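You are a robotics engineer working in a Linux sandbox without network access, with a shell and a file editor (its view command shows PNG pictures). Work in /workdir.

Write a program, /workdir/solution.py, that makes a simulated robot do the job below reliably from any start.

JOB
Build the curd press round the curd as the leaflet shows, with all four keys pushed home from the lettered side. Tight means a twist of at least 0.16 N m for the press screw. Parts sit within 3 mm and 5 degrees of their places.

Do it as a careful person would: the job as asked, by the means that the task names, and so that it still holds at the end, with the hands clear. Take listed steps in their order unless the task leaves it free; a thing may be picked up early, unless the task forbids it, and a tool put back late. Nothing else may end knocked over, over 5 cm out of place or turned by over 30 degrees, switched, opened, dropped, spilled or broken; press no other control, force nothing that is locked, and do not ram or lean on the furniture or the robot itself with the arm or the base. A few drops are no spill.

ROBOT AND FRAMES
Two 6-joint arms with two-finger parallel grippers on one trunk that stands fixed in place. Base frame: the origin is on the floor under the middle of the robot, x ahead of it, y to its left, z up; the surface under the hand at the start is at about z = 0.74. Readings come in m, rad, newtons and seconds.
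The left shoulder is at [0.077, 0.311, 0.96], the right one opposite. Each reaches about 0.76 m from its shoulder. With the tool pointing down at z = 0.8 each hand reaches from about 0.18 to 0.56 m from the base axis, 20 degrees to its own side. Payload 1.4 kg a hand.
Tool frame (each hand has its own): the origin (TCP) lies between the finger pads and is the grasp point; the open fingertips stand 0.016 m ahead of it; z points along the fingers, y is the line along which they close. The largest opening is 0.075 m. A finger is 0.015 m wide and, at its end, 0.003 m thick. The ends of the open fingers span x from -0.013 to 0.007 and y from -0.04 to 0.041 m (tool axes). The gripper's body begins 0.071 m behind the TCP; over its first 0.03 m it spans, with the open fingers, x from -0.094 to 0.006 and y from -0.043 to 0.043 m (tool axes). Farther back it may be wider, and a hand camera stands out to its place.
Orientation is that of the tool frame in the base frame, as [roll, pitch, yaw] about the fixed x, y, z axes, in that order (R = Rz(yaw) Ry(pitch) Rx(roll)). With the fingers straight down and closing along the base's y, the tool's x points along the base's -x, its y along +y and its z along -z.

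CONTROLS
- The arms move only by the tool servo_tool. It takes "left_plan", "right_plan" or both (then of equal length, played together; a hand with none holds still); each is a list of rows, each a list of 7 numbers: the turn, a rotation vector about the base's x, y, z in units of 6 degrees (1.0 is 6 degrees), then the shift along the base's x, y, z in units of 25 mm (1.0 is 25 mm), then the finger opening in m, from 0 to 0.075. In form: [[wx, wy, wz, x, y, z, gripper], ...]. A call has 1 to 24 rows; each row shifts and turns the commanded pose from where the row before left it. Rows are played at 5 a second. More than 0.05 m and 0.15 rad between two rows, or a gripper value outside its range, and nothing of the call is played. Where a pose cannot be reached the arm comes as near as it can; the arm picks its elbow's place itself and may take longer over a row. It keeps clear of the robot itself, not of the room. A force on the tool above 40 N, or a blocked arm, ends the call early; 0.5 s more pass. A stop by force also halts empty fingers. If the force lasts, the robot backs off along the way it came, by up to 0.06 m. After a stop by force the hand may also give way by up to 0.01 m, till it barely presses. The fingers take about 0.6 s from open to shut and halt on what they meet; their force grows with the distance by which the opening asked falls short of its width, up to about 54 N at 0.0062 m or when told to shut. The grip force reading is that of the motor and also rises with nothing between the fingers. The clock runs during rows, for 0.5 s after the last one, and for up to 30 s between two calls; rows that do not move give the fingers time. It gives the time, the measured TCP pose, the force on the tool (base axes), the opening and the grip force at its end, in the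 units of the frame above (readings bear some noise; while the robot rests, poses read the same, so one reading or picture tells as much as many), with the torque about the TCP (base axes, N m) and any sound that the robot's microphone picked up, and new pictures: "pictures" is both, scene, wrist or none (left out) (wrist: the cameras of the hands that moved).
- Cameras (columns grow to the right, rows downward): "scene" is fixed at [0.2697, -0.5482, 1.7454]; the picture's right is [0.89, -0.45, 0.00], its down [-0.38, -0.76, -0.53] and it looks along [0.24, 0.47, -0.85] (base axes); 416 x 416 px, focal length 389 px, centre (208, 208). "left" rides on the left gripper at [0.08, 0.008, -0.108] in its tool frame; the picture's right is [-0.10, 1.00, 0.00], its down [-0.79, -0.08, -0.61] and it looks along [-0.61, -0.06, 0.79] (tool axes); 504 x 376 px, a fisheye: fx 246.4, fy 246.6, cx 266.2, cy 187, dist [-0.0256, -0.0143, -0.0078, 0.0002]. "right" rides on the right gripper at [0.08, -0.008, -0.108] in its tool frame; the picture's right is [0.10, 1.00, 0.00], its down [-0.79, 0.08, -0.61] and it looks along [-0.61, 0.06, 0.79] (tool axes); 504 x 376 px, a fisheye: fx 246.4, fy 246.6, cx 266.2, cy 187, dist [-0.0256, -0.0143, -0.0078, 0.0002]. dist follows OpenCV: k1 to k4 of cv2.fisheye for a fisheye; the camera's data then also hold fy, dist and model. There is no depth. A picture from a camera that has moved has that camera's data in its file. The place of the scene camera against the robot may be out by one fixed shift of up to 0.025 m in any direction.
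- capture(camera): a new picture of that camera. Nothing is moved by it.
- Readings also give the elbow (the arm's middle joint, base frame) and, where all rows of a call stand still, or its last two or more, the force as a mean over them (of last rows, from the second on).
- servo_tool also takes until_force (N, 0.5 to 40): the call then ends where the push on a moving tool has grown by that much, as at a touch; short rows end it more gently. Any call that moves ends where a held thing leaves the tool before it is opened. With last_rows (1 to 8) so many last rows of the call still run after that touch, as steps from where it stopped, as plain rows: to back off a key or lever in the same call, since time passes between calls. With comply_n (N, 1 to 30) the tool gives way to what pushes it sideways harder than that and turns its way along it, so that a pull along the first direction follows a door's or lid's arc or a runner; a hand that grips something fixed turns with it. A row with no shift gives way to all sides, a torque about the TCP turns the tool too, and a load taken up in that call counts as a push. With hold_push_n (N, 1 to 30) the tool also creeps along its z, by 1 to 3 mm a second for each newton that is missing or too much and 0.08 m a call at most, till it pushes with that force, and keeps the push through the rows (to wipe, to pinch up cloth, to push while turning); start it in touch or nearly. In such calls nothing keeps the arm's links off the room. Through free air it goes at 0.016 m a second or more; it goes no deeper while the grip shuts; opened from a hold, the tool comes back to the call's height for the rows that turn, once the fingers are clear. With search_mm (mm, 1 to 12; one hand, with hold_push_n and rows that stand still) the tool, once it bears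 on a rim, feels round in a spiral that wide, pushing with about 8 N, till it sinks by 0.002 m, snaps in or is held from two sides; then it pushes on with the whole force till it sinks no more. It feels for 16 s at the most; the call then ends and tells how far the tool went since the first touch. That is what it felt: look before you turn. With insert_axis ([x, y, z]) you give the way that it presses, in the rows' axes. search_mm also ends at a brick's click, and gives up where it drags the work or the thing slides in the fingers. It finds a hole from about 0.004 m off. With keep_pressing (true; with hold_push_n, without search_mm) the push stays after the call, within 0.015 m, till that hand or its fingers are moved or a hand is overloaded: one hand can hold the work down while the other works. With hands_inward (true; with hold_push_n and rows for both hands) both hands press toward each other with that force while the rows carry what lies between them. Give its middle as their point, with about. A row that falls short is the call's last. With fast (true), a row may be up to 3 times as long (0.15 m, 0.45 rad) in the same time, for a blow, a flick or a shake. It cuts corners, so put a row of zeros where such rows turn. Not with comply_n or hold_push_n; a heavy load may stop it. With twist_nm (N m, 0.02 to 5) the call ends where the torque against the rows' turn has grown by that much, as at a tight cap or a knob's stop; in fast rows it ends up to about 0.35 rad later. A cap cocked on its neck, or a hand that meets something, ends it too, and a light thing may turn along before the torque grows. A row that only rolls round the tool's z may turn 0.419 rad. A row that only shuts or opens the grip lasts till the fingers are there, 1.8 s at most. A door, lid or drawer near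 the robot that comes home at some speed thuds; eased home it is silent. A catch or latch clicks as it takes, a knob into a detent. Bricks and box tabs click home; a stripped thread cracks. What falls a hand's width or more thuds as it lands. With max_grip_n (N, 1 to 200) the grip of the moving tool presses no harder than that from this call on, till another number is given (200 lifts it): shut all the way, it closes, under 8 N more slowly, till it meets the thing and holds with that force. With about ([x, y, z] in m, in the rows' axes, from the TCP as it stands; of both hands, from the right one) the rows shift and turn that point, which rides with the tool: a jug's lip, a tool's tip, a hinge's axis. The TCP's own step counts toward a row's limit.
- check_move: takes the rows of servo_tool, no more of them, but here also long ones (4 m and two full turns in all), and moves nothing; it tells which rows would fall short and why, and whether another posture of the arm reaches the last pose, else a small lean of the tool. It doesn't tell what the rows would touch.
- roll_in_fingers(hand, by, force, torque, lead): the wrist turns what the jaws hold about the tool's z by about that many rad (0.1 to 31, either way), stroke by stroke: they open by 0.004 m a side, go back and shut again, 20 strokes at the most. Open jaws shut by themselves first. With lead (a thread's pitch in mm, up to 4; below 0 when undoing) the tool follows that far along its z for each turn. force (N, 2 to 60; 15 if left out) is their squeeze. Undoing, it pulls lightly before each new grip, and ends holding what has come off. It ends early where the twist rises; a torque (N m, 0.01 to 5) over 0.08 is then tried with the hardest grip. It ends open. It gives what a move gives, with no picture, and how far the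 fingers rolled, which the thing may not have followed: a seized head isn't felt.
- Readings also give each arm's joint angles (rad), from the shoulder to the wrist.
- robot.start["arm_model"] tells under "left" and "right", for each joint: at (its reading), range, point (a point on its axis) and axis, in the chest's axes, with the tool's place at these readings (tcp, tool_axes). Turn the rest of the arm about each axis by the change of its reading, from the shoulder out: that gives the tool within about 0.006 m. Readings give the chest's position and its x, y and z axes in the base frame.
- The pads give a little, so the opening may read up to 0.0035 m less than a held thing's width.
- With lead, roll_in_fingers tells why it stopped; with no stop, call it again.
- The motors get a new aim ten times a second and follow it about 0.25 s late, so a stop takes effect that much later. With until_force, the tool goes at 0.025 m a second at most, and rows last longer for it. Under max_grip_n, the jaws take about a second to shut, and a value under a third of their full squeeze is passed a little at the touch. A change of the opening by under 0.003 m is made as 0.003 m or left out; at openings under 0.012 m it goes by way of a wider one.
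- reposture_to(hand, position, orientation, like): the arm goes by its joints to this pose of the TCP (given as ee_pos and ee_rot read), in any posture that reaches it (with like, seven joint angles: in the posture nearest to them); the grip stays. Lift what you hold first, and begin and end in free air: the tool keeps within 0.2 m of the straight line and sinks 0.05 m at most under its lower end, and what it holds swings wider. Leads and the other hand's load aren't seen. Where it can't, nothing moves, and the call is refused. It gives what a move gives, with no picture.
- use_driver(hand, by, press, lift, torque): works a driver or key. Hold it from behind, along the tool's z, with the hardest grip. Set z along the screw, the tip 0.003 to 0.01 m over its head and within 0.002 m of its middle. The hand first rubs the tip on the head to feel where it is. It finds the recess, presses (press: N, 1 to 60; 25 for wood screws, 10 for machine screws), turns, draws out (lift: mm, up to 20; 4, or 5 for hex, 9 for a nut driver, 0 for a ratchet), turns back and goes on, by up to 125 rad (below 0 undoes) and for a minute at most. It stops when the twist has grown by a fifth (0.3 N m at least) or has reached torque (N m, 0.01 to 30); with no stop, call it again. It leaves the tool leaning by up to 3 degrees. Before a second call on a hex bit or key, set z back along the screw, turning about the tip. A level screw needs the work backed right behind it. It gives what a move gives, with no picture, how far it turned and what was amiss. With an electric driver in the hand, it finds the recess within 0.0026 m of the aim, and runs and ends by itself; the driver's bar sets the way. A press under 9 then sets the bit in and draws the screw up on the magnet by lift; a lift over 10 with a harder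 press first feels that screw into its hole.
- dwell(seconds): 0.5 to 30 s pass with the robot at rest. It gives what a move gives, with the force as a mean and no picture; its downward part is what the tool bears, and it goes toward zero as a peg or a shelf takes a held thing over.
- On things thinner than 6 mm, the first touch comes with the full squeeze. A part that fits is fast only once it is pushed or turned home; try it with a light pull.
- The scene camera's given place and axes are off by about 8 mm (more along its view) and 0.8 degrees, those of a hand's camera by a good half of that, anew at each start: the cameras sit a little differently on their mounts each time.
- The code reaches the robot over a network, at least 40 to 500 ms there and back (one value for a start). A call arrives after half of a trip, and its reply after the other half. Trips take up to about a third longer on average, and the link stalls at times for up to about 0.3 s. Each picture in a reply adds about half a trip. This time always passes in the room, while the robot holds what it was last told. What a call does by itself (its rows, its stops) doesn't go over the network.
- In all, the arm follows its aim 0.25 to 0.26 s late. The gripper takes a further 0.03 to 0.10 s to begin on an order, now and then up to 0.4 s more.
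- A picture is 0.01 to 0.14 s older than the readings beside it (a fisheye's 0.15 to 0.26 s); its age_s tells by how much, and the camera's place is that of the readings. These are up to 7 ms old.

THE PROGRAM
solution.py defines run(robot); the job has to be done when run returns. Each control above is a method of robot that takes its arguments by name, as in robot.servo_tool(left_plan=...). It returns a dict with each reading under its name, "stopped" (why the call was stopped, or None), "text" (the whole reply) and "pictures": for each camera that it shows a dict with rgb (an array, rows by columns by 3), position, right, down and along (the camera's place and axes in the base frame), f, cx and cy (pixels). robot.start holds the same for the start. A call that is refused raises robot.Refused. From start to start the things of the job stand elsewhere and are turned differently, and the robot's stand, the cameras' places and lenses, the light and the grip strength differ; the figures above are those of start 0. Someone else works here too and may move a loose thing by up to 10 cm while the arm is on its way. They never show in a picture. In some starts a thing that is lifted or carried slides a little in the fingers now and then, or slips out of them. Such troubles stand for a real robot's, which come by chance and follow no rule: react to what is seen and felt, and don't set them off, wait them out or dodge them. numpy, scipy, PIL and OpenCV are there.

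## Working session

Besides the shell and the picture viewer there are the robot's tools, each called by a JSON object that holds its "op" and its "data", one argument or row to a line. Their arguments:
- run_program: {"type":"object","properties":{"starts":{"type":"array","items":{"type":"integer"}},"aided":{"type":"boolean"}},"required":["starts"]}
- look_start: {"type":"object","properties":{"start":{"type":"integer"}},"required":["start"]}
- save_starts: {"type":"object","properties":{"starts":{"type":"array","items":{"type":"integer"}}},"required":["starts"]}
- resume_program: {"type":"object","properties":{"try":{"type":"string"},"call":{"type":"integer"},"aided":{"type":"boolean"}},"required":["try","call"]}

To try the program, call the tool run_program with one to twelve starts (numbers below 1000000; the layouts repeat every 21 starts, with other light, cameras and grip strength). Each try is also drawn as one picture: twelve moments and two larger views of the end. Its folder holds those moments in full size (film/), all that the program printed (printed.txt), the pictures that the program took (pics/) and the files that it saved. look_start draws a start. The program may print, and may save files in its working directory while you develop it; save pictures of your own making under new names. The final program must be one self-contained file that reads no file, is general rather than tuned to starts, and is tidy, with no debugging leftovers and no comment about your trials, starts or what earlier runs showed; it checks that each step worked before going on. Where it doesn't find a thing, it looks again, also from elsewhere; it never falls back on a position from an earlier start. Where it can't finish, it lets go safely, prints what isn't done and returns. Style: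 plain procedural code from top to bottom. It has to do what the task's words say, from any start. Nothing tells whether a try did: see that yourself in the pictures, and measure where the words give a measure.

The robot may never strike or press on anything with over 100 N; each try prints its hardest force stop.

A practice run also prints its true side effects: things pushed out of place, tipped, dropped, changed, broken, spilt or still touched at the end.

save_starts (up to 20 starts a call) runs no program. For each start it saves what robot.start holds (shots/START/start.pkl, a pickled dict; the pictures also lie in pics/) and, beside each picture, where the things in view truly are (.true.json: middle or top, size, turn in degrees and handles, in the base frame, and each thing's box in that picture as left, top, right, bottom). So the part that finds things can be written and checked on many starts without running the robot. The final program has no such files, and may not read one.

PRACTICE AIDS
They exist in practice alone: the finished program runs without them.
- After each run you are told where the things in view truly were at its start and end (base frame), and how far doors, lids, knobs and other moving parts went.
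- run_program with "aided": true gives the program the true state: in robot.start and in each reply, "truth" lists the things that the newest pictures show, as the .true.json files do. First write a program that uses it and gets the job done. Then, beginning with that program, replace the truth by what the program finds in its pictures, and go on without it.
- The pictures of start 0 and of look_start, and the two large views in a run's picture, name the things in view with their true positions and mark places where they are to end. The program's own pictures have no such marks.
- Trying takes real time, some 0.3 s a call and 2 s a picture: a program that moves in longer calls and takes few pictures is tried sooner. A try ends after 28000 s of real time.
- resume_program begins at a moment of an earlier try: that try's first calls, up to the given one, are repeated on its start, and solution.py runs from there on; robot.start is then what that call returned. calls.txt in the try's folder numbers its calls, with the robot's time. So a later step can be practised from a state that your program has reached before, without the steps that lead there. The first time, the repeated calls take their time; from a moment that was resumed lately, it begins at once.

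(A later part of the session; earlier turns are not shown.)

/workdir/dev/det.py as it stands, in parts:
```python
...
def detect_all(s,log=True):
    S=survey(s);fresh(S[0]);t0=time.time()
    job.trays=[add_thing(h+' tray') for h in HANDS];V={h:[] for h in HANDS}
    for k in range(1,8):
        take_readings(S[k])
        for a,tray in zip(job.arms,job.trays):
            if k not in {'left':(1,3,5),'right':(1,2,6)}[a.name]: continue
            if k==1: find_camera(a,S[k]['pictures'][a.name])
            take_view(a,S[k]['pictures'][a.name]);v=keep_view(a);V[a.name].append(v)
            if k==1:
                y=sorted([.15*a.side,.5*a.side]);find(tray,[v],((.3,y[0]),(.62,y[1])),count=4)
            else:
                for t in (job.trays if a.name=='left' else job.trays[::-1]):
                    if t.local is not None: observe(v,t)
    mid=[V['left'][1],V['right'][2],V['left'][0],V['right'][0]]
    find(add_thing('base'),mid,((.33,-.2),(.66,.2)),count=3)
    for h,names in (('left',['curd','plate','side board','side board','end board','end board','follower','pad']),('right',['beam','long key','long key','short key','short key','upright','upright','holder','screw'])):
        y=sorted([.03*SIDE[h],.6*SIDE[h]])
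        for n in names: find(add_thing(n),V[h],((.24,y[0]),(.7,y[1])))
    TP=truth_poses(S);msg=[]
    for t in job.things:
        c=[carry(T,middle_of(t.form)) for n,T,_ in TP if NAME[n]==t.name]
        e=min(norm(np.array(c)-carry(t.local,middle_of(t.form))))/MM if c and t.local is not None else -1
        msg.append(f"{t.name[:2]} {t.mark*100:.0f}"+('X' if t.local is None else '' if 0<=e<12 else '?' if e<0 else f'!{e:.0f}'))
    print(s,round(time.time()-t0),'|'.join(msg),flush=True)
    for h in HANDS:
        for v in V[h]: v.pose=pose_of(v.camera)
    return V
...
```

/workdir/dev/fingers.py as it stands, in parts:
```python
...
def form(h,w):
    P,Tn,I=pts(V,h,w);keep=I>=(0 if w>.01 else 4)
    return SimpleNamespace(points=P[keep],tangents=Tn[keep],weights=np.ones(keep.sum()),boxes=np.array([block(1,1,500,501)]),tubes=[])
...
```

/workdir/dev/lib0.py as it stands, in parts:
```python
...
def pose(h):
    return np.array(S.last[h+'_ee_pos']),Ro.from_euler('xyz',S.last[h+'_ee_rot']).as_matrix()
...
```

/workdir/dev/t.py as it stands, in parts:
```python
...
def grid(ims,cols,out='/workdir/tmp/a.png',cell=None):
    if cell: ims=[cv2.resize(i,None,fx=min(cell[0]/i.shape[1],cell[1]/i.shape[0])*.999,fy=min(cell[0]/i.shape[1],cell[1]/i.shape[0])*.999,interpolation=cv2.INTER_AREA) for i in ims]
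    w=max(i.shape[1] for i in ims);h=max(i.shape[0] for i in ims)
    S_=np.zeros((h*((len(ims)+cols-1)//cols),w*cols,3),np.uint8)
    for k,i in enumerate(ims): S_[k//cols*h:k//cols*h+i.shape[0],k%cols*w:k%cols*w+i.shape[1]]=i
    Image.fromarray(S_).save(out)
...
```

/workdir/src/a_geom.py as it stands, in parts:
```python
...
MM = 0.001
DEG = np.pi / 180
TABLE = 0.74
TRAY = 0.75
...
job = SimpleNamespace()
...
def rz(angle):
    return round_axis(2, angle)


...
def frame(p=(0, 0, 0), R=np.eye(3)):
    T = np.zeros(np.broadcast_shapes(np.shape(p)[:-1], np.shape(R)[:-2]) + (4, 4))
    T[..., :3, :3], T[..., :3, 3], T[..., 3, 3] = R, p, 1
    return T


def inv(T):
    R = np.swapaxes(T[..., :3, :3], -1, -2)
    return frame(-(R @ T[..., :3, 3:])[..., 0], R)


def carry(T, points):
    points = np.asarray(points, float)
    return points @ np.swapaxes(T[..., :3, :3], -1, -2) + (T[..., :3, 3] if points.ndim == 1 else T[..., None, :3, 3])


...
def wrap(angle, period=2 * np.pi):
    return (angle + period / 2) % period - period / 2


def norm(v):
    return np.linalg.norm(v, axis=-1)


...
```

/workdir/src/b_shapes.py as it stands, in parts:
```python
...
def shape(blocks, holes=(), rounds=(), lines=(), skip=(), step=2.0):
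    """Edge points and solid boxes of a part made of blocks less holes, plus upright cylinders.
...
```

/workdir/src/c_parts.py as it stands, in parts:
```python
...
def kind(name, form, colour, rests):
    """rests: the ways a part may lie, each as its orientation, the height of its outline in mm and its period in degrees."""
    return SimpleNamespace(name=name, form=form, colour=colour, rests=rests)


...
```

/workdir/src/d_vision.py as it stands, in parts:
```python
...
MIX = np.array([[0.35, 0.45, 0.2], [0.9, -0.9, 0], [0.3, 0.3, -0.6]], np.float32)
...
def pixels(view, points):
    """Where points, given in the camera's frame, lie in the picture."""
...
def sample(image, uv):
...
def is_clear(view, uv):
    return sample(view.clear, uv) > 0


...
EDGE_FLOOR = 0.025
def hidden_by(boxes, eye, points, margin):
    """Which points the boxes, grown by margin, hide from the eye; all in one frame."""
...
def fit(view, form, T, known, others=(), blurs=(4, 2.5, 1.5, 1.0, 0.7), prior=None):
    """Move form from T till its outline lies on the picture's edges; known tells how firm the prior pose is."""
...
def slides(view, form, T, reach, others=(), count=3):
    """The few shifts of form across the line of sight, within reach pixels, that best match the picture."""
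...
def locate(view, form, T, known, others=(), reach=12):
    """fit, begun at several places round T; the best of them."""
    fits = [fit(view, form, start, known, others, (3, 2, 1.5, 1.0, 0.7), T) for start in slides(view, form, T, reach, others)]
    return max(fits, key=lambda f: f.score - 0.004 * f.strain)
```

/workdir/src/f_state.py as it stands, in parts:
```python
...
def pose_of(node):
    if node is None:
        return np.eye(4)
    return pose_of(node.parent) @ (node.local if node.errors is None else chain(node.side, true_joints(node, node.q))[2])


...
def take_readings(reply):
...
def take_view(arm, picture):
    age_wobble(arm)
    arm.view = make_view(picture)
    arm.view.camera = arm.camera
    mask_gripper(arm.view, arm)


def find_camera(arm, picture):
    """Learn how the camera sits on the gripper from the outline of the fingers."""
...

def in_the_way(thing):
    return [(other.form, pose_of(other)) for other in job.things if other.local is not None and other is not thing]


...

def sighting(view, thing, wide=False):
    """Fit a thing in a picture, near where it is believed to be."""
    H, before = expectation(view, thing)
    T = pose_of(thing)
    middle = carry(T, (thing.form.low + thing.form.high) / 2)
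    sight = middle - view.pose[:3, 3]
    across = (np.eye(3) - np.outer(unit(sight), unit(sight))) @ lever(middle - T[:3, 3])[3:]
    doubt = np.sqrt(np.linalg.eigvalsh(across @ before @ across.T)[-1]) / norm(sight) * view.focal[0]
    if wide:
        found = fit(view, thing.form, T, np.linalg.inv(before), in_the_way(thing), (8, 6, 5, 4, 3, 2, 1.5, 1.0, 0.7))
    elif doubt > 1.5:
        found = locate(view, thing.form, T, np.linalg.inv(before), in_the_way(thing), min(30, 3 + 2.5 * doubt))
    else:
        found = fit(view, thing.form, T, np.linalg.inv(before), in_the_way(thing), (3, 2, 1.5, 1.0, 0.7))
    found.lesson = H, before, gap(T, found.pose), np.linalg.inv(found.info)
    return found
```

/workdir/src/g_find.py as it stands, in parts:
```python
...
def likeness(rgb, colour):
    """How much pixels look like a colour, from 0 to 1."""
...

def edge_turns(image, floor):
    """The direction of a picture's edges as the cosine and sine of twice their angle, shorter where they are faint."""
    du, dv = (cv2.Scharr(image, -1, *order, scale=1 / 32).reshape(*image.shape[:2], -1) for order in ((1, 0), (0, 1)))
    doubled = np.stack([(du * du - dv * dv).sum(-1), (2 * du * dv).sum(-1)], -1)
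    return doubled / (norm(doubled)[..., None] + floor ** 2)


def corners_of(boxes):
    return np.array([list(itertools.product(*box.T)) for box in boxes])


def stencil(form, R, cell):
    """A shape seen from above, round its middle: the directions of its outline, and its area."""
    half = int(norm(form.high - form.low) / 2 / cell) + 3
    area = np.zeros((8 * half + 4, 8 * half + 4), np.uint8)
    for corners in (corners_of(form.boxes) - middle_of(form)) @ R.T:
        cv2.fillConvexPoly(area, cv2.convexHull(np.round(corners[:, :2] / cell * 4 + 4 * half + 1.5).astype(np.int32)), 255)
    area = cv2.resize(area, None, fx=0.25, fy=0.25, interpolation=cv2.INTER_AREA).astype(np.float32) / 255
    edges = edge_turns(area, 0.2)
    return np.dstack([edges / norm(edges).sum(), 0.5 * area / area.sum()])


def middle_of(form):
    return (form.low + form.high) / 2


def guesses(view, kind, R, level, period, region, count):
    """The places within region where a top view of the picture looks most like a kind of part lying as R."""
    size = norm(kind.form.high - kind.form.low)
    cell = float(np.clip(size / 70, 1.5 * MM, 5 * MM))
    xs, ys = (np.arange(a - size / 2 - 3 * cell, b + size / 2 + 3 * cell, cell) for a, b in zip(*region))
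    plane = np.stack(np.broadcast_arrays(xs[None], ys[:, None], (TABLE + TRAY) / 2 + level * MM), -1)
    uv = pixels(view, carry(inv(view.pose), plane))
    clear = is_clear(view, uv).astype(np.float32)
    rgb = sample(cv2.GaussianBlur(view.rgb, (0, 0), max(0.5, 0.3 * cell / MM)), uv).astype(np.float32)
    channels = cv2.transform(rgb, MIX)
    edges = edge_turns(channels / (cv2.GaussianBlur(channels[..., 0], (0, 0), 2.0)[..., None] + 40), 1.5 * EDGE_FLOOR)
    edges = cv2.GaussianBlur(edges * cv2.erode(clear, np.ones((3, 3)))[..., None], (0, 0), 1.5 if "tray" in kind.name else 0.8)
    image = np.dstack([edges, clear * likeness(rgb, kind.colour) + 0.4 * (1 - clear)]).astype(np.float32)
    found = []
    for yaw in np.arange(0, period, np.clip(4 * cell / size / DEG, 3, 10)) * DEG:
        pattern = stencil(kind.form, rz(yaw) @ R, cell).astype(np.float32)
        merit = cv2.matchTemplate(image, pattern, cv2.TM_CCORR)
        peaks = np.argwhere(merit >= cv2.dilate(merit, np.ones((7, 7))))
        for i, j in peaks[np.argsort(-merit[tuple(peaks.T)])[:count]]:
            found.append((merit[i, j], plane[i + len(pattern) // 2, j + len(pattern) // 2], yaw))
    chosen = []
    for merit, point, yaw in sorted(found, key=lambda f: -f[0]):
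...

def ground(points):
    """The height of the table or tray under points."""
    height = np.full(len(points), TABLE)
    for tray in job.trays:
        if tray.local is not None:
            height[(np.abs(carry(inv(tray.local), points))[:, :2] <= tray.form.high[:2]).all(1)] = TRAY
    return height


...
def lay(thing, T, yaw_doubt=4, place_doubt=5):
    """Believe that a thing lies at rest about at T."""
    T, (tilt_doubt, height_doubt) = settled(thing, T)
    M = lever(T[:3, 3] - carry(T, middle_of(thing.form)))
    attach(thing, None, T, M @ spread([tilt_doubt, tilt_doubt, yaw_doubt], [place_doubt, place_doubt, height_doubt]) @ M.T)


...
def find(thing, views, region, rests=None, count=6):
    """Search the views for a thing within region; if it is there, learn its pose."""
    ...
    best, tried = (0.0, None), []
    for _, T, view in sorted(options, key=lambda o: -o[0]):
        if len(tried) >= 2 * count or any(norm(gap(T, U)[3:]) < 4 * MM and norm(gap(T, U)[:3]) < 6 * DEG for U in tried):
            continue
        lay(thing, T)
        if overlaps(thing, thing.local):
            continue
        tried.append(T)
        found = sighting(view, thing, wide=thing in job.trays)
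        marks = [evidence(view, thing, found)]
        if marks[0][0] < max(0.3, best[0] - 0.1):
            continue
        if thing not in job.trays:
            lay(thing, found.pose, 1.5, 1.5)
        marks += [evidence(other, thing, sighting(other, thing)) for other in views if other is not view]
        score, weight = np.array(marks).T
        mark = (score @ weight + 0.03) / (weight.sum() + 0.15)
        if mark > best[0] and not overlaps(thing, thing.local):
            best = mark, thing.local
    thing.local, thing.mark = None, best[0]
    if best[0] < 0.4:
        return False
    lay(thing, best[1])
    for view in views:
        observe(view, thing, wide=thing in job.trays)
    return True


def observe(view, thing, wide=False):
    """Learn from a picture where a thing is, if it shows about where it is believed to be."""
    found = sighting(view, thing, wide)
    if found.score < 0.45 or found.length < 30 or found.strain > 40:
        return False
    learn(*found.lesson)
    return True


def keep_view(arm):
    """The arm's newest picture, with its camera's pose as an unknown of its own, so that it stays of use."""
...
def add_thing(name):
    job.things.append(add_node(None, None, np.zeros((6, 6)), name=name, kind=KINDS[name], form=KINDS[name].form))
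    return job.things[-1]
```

```bash
cd /workdir && python3 - <<'E'
s=open('/workdir/src/g_find.py').read()
a=s.index('def edge_turns');b=s.index('def ground(points)')
s=s[:a]+'''def corners_of(boxes):
    return np.array([list(itertools.product(*box.T)) for box in boxes])


def middle_of(form):
    return (form.low + form.high) / 2


def silhouette(form, R):
    """Points round the outline of a shape seen from above, from its middle, and the outline's outward directions."""
    area = np.zeros((1000, 1000), np.uint8)
    for corners in (corners_of(form.boxes) - middle_of(form)) @ R.T:
        cv2.fillConvexPoly(area, cv2.convexHull(np.round(corners[:, :2] * 2000 + 500).astype(np.int32)), 1)
    ring = max(cv2.findContours(area, cv2.RETR_EXTERNAL, cv2.CHAIN_APPROX_NONE)[0], key=len)[:, 0]
    along = np.roll(ring, -3, 0) - np.roll(ring, 3, 0)
    some = np.linspace(0, len(ring), 36, endpoint=False).astype(int) + len(ring) // 72
    return (ring[some] - 500) / 2000, np.arctan2(along[some, 0], -along[some, 1])


def guesses(view, kind, R, level, period, region, count):
    """The places within region where a top view of the picture looks most like a kind of part lying as R."""
    size = norm(kind.form.high - kind.form.low)
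    cell = float(np.clip(size / 60, 1.5 * MM, 5 * MM))
    rim = int(size / 2 / cell) + 4
    xs, ys = (np.arange(a - rim * cell, b + rim * cell, cell) for a, b in zip(*region))
    plane = np.stack(np.broadcast_arrays(xs[None], ys[:, None], (TABLE + TRAY) / 2 + level * MM), -1)
    uv = pixels(view, carry(inv(view.pose), plane))
    clear = cv2.erode(is_clear(view, uv).astype(np.uint8), np.ones((3, 3))) > 0
    rgb = sample(cv2.GaussianBlur(view.rgb, (0, 0), max(0.5, 0.3 * cell / MM)), uv).astype(np.float32)
    channels = cv2.transform(rgb, MIX)
    channels /= cv2.GaussianBlur(channels[..., 0], (0, 0), 2.0)[..., None] + 40
    du, dv = (cv2.Scharr(channels, -1, *order, scale=1 / 32) for order in ((1, 0), (0, 1)))
    cosine, sine = (du * du - dv * dv).sum(-1), (2 * du * dv).sum(-1)
    strength = np.hypot(cosine, sine) + EDGE_FLOOR ** 2
    edges = [np.where(clear, cv2.blur(np.maximum(cosine * float(np.cos(2 * a)) + sine * float(np.sin(2 * a)), 0) ** 3 / strength ** 3, (3, 3)), 0.3)
             for a in np.arange(12) * np.pi / 12]
    colour = np.where(clear, likeness(rgb, kind.colour), 0.4)
    points, outward = silhouette(kind.form, R)
    yaws = np.arange(0, period, np.clip(4 * cell / size / DEG, 3, 10)) * DEG
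    merit = np.zeros((len(yaws), (len(ys) - 2 * rim) // 2, (len(xs) - 2 * rim) // 2), np.float32)

    def at(image, offset):
        j, i = rim + np.round(offset).astype(int)
        return image[i::2, j::2][:merit.shape[1], :merit.shape[2]]

    for total, yaw in zip(merit, yaws):
        for point, a in zip(points @ rz(yaw)[:2, :2].T / cell, outward + yaw):
            step = 2 * np.array([np.cos(a), np.sin(a)])
            total += at(edges[round(a / np.pi * 12) % 12], point) + 0.8 * at(colour, point - step) - 0.4 * at(colour, point + step)
    found = []
    for _ in range(count):
        k, i, j = np.unravel_index(merit.argmax(), merit.shape)
        point = plane[rim + 2 * i, rim + 2 * j]
        sight = point - view.pose[:3, 3]
        point = point + sight / sight[2] * (ground(point[None])[0] - (TABLE + TRAY) / 2) * (size < 0.28)
        found.append((merit[k, i, j] / len(points), frame(point, rz(yaws[k]) @ R) @ frame(-middle_of(kind.form))))
        merit[np.abs(wrap(yaws - yaws[k], period * DEG)) < 20 * DEG, max(0, i - 2):i + 3, max(0, j - 2):j + 3] = 0
    return found


'''+s[b:]
s=s.replace("sighting(view, thing, wide=thing in job.trays)","sighting(view, thing)").replace("observe(view, thing, wide=thing in job.trays)","observe(view, thing)")
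s=s.replace('''        if thing not in job.trays:
            lay(thing, found.pose, 1.5, 1.5)
''','''        lay(thing, found.pose, 1.5, 1.5)
''').replace("def observe(view, thing, wide=False)","def observe(view, thing)").replace("sighting(view, thing, wide)","sighting(view, thing)")
open('/workdir/src/g_find.py','w').write(s)
s=open('/workdir/src/f_state.py').read()
s=s.replace('def sighting(view, thing, wide=False):','def sighting(view, thing):')
s=s.replace('''    if wide:
        found = fit(view, thing.form, T, np.linalg.inv(before), in_the_way(thing), (8, 6, 5, 4, 3, 2, 1.5, 1.0, 0.7))
    elif doubt > 1.5:
        found = locate(view, thing.form, T, np.linalg.inv(before), in_the_way(thing), min(30, 3 + 2.5 * doubt))
    else:
        found = fit(view, thing.form, T, np.linalg.inv(before), in_the_way(thing), (3, 2, 1.5, 1.0, 0.7))
''','''    others = in_the_way(thing, view)
    if doubt > 2:
        found = locate(view, thing.form, T, np.linalg.inv(before), others, min(30, 3 + 2 * doubt))
    else:
        found = fit(view, thing.form, T, np.linalg.inv(before), others, (3, 2, 1.5, 1.0, 0.7))
''')
s=s.replace('''def in_the_way(thing):
    return [(other.form, pose_of(other)) for other in job.things if other.local is not None and other is not thing]
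''','''def in_the_way(thing, view):
    """The other things, with their poses, that may hide a part of this one."""
    points = carry(pose_of(thing), thing.form.points[::max(1, len(thing.form.points) // 80)])
    others = [(other.form, pose_of(other)) for other in job.things if other.local is not None and other is not thing]
    return [(form, T) for form, T in others
            if hidden_by(np.array([[form.low, form.high]]), carry(inv(T), view.pose[:3, 3]), carry(inv(T), points), 8 * MM).any()]
''')
open('/workdir/src/f_state.py','w').write(s)
s=open('/workdir/src/g_find.py').read()
s=s.replace("in_the_way(thing)","in_the_way(thing, view)")
open('/workdir/src/g_find.py','w').write(s)
s=open('/workdir/src/d_vision.py').read()
s=s.replace('''    fits = [fit(view, form, start, known, others, (3, 2, 1.5, 1.0, 0.7), T) for start in slides(view, form, T, reach, others)]
    return max(fits, key=lambda f: f.score - 0.004 * f.strain)''','''    blurs = (3, 2, 1.5) if reach < 20 else (6, 4.5, 3, 2, 1.5)
    fits = [fit(view, form, start, known, others, blurs, T) for start in slides(view, form, T, reach, others)]
    return fit(view, form, max(fits, key=lambda f: f.score - 0.004 * f.strain).pose, known, others, (1.0, 0.7), T)''')
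open('/workdir/src/d_vision.py','w').write(s)
s=open('/workdir/dev/det.py').read()
a=s.index('    for k in range(1,8):');b=s.index("    for h,names in")
s=s[:a]+'''    base=add_thing('base')
    for a,ks in zip(job.arms,((3,1,5),(6,1,2))):
        for k in ks:
            take_readings(S[k])
            if k==ks[0]: find_camera(a,S[k]['pictures'][a.name])
            take_view(a,S[k]['pictures'][a.name]);V[a.name].append(keep_view(a))
    find(base,[V['left'][0],V['right'][0]],((.33,-.2),(.66,.2)),count=3)
    for a,tray in zip(job.arms,job.trays):
        observe(V[a.name][1],base)
        y=sorted([.15*a.side,.5*a.side]);find(tray,V[a.name][1:2],((.3,y[0]),(.62,y[1])),count=3)
        for v in V[a.name][::2]:
            if tray.local is not None: observe(v,tray)
'''+s[b:]
open('/workdir/dev/det.py','w').write(s)
E
python3 dev/det.py 0 2 4 6 & python3 dev/det.py 1 3 5 7; wait
```

```text
0 64 le 52|ri 69|ba 72|cu 56!13|pl 41!15|si 43!13|si 41!12|en 53|en 51|fo 0X|pa 63|be 80|lo 67|lo 64|sh 69|sh 64|up 65|up 0X|ho 0X|sc 55?
1 66 le 53!55|ri 58|ba 78|cu 51|pl 67|si 0X|si 0X|en 67|en 63!17|fo 60|pa 0X|be 72|lo 78|lo 73|sh 60|sh 58|up 72|up 60|ho 65?|sc 54?
2 38 le 46|ri 52|ba 76|cu 66|pl 58|si 45|si 47|en 69|en 45!447|fo 68|pa 55|be 67|lo 77|lo 72|sh 64|sh 56|up 63|up 0X|ho 31X|sc 52?
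3 38 le 46|ri 56|ba 76|cu 59|pl 53|si 40X|si 40X|en 60!14|en 54|fo 51|pa 41!32|be 73|lo 76|lo 69|sh 62|sh 60|up 61|up 65|ho 61?|sc 58?
5 36 le 59|ri 65|ba 75|cu 61|pl 55|si 44|si 43|en 47!464|en 0X|fo 66|pa 58|be 69|lo 63|lo 63|sh 65|sh 63|up 0X|up 0X|ho 77?|sc 62?
4 37 le 48|ri 57|ba 78|cu 66|pl 67|si 45!18|si 24X|en 64|en 0X|fo 50|pa 57|be 74|lo 73|lo 60|sh 66|sh 59|up 62!24|up 56|ho 35X|sc 55?
7 34 le 51|ri 58!52|ba 74|cu 60|pl 57|si 42|si 23X|en 59|en 54|fo 0X|pa 0X|be 77|lo 66|lo 65|sh 65|sh 59|up 69|up 41!89|ho 29X|sc 57?
6 35 le 47|ri 57|ba 71|cu 65|pl 57|si 43|si 38X|en 67|en 0X|fo 55|pa 64|be 69|lo 73|lo 64|sh 64|sh 56|up 62|up 0X|ho 35X|sc 60
```

```bash
cd /workdir && cat > dev/x1.py <<'E'
exec(open('/workdir/dev/t.py').read())
def L(s,i): return np.array(Image.open(f'tmp/det{s}.png'))[i//2*560:i//2*560+560,i%2*1008:i%2*1008+1008]
grid([L(1,1),L(7,4),L(4,1),L(4,2),L(5,4),L(0,1)],2)
E
python3 dev/x1.py
```

```text
(no output)
```

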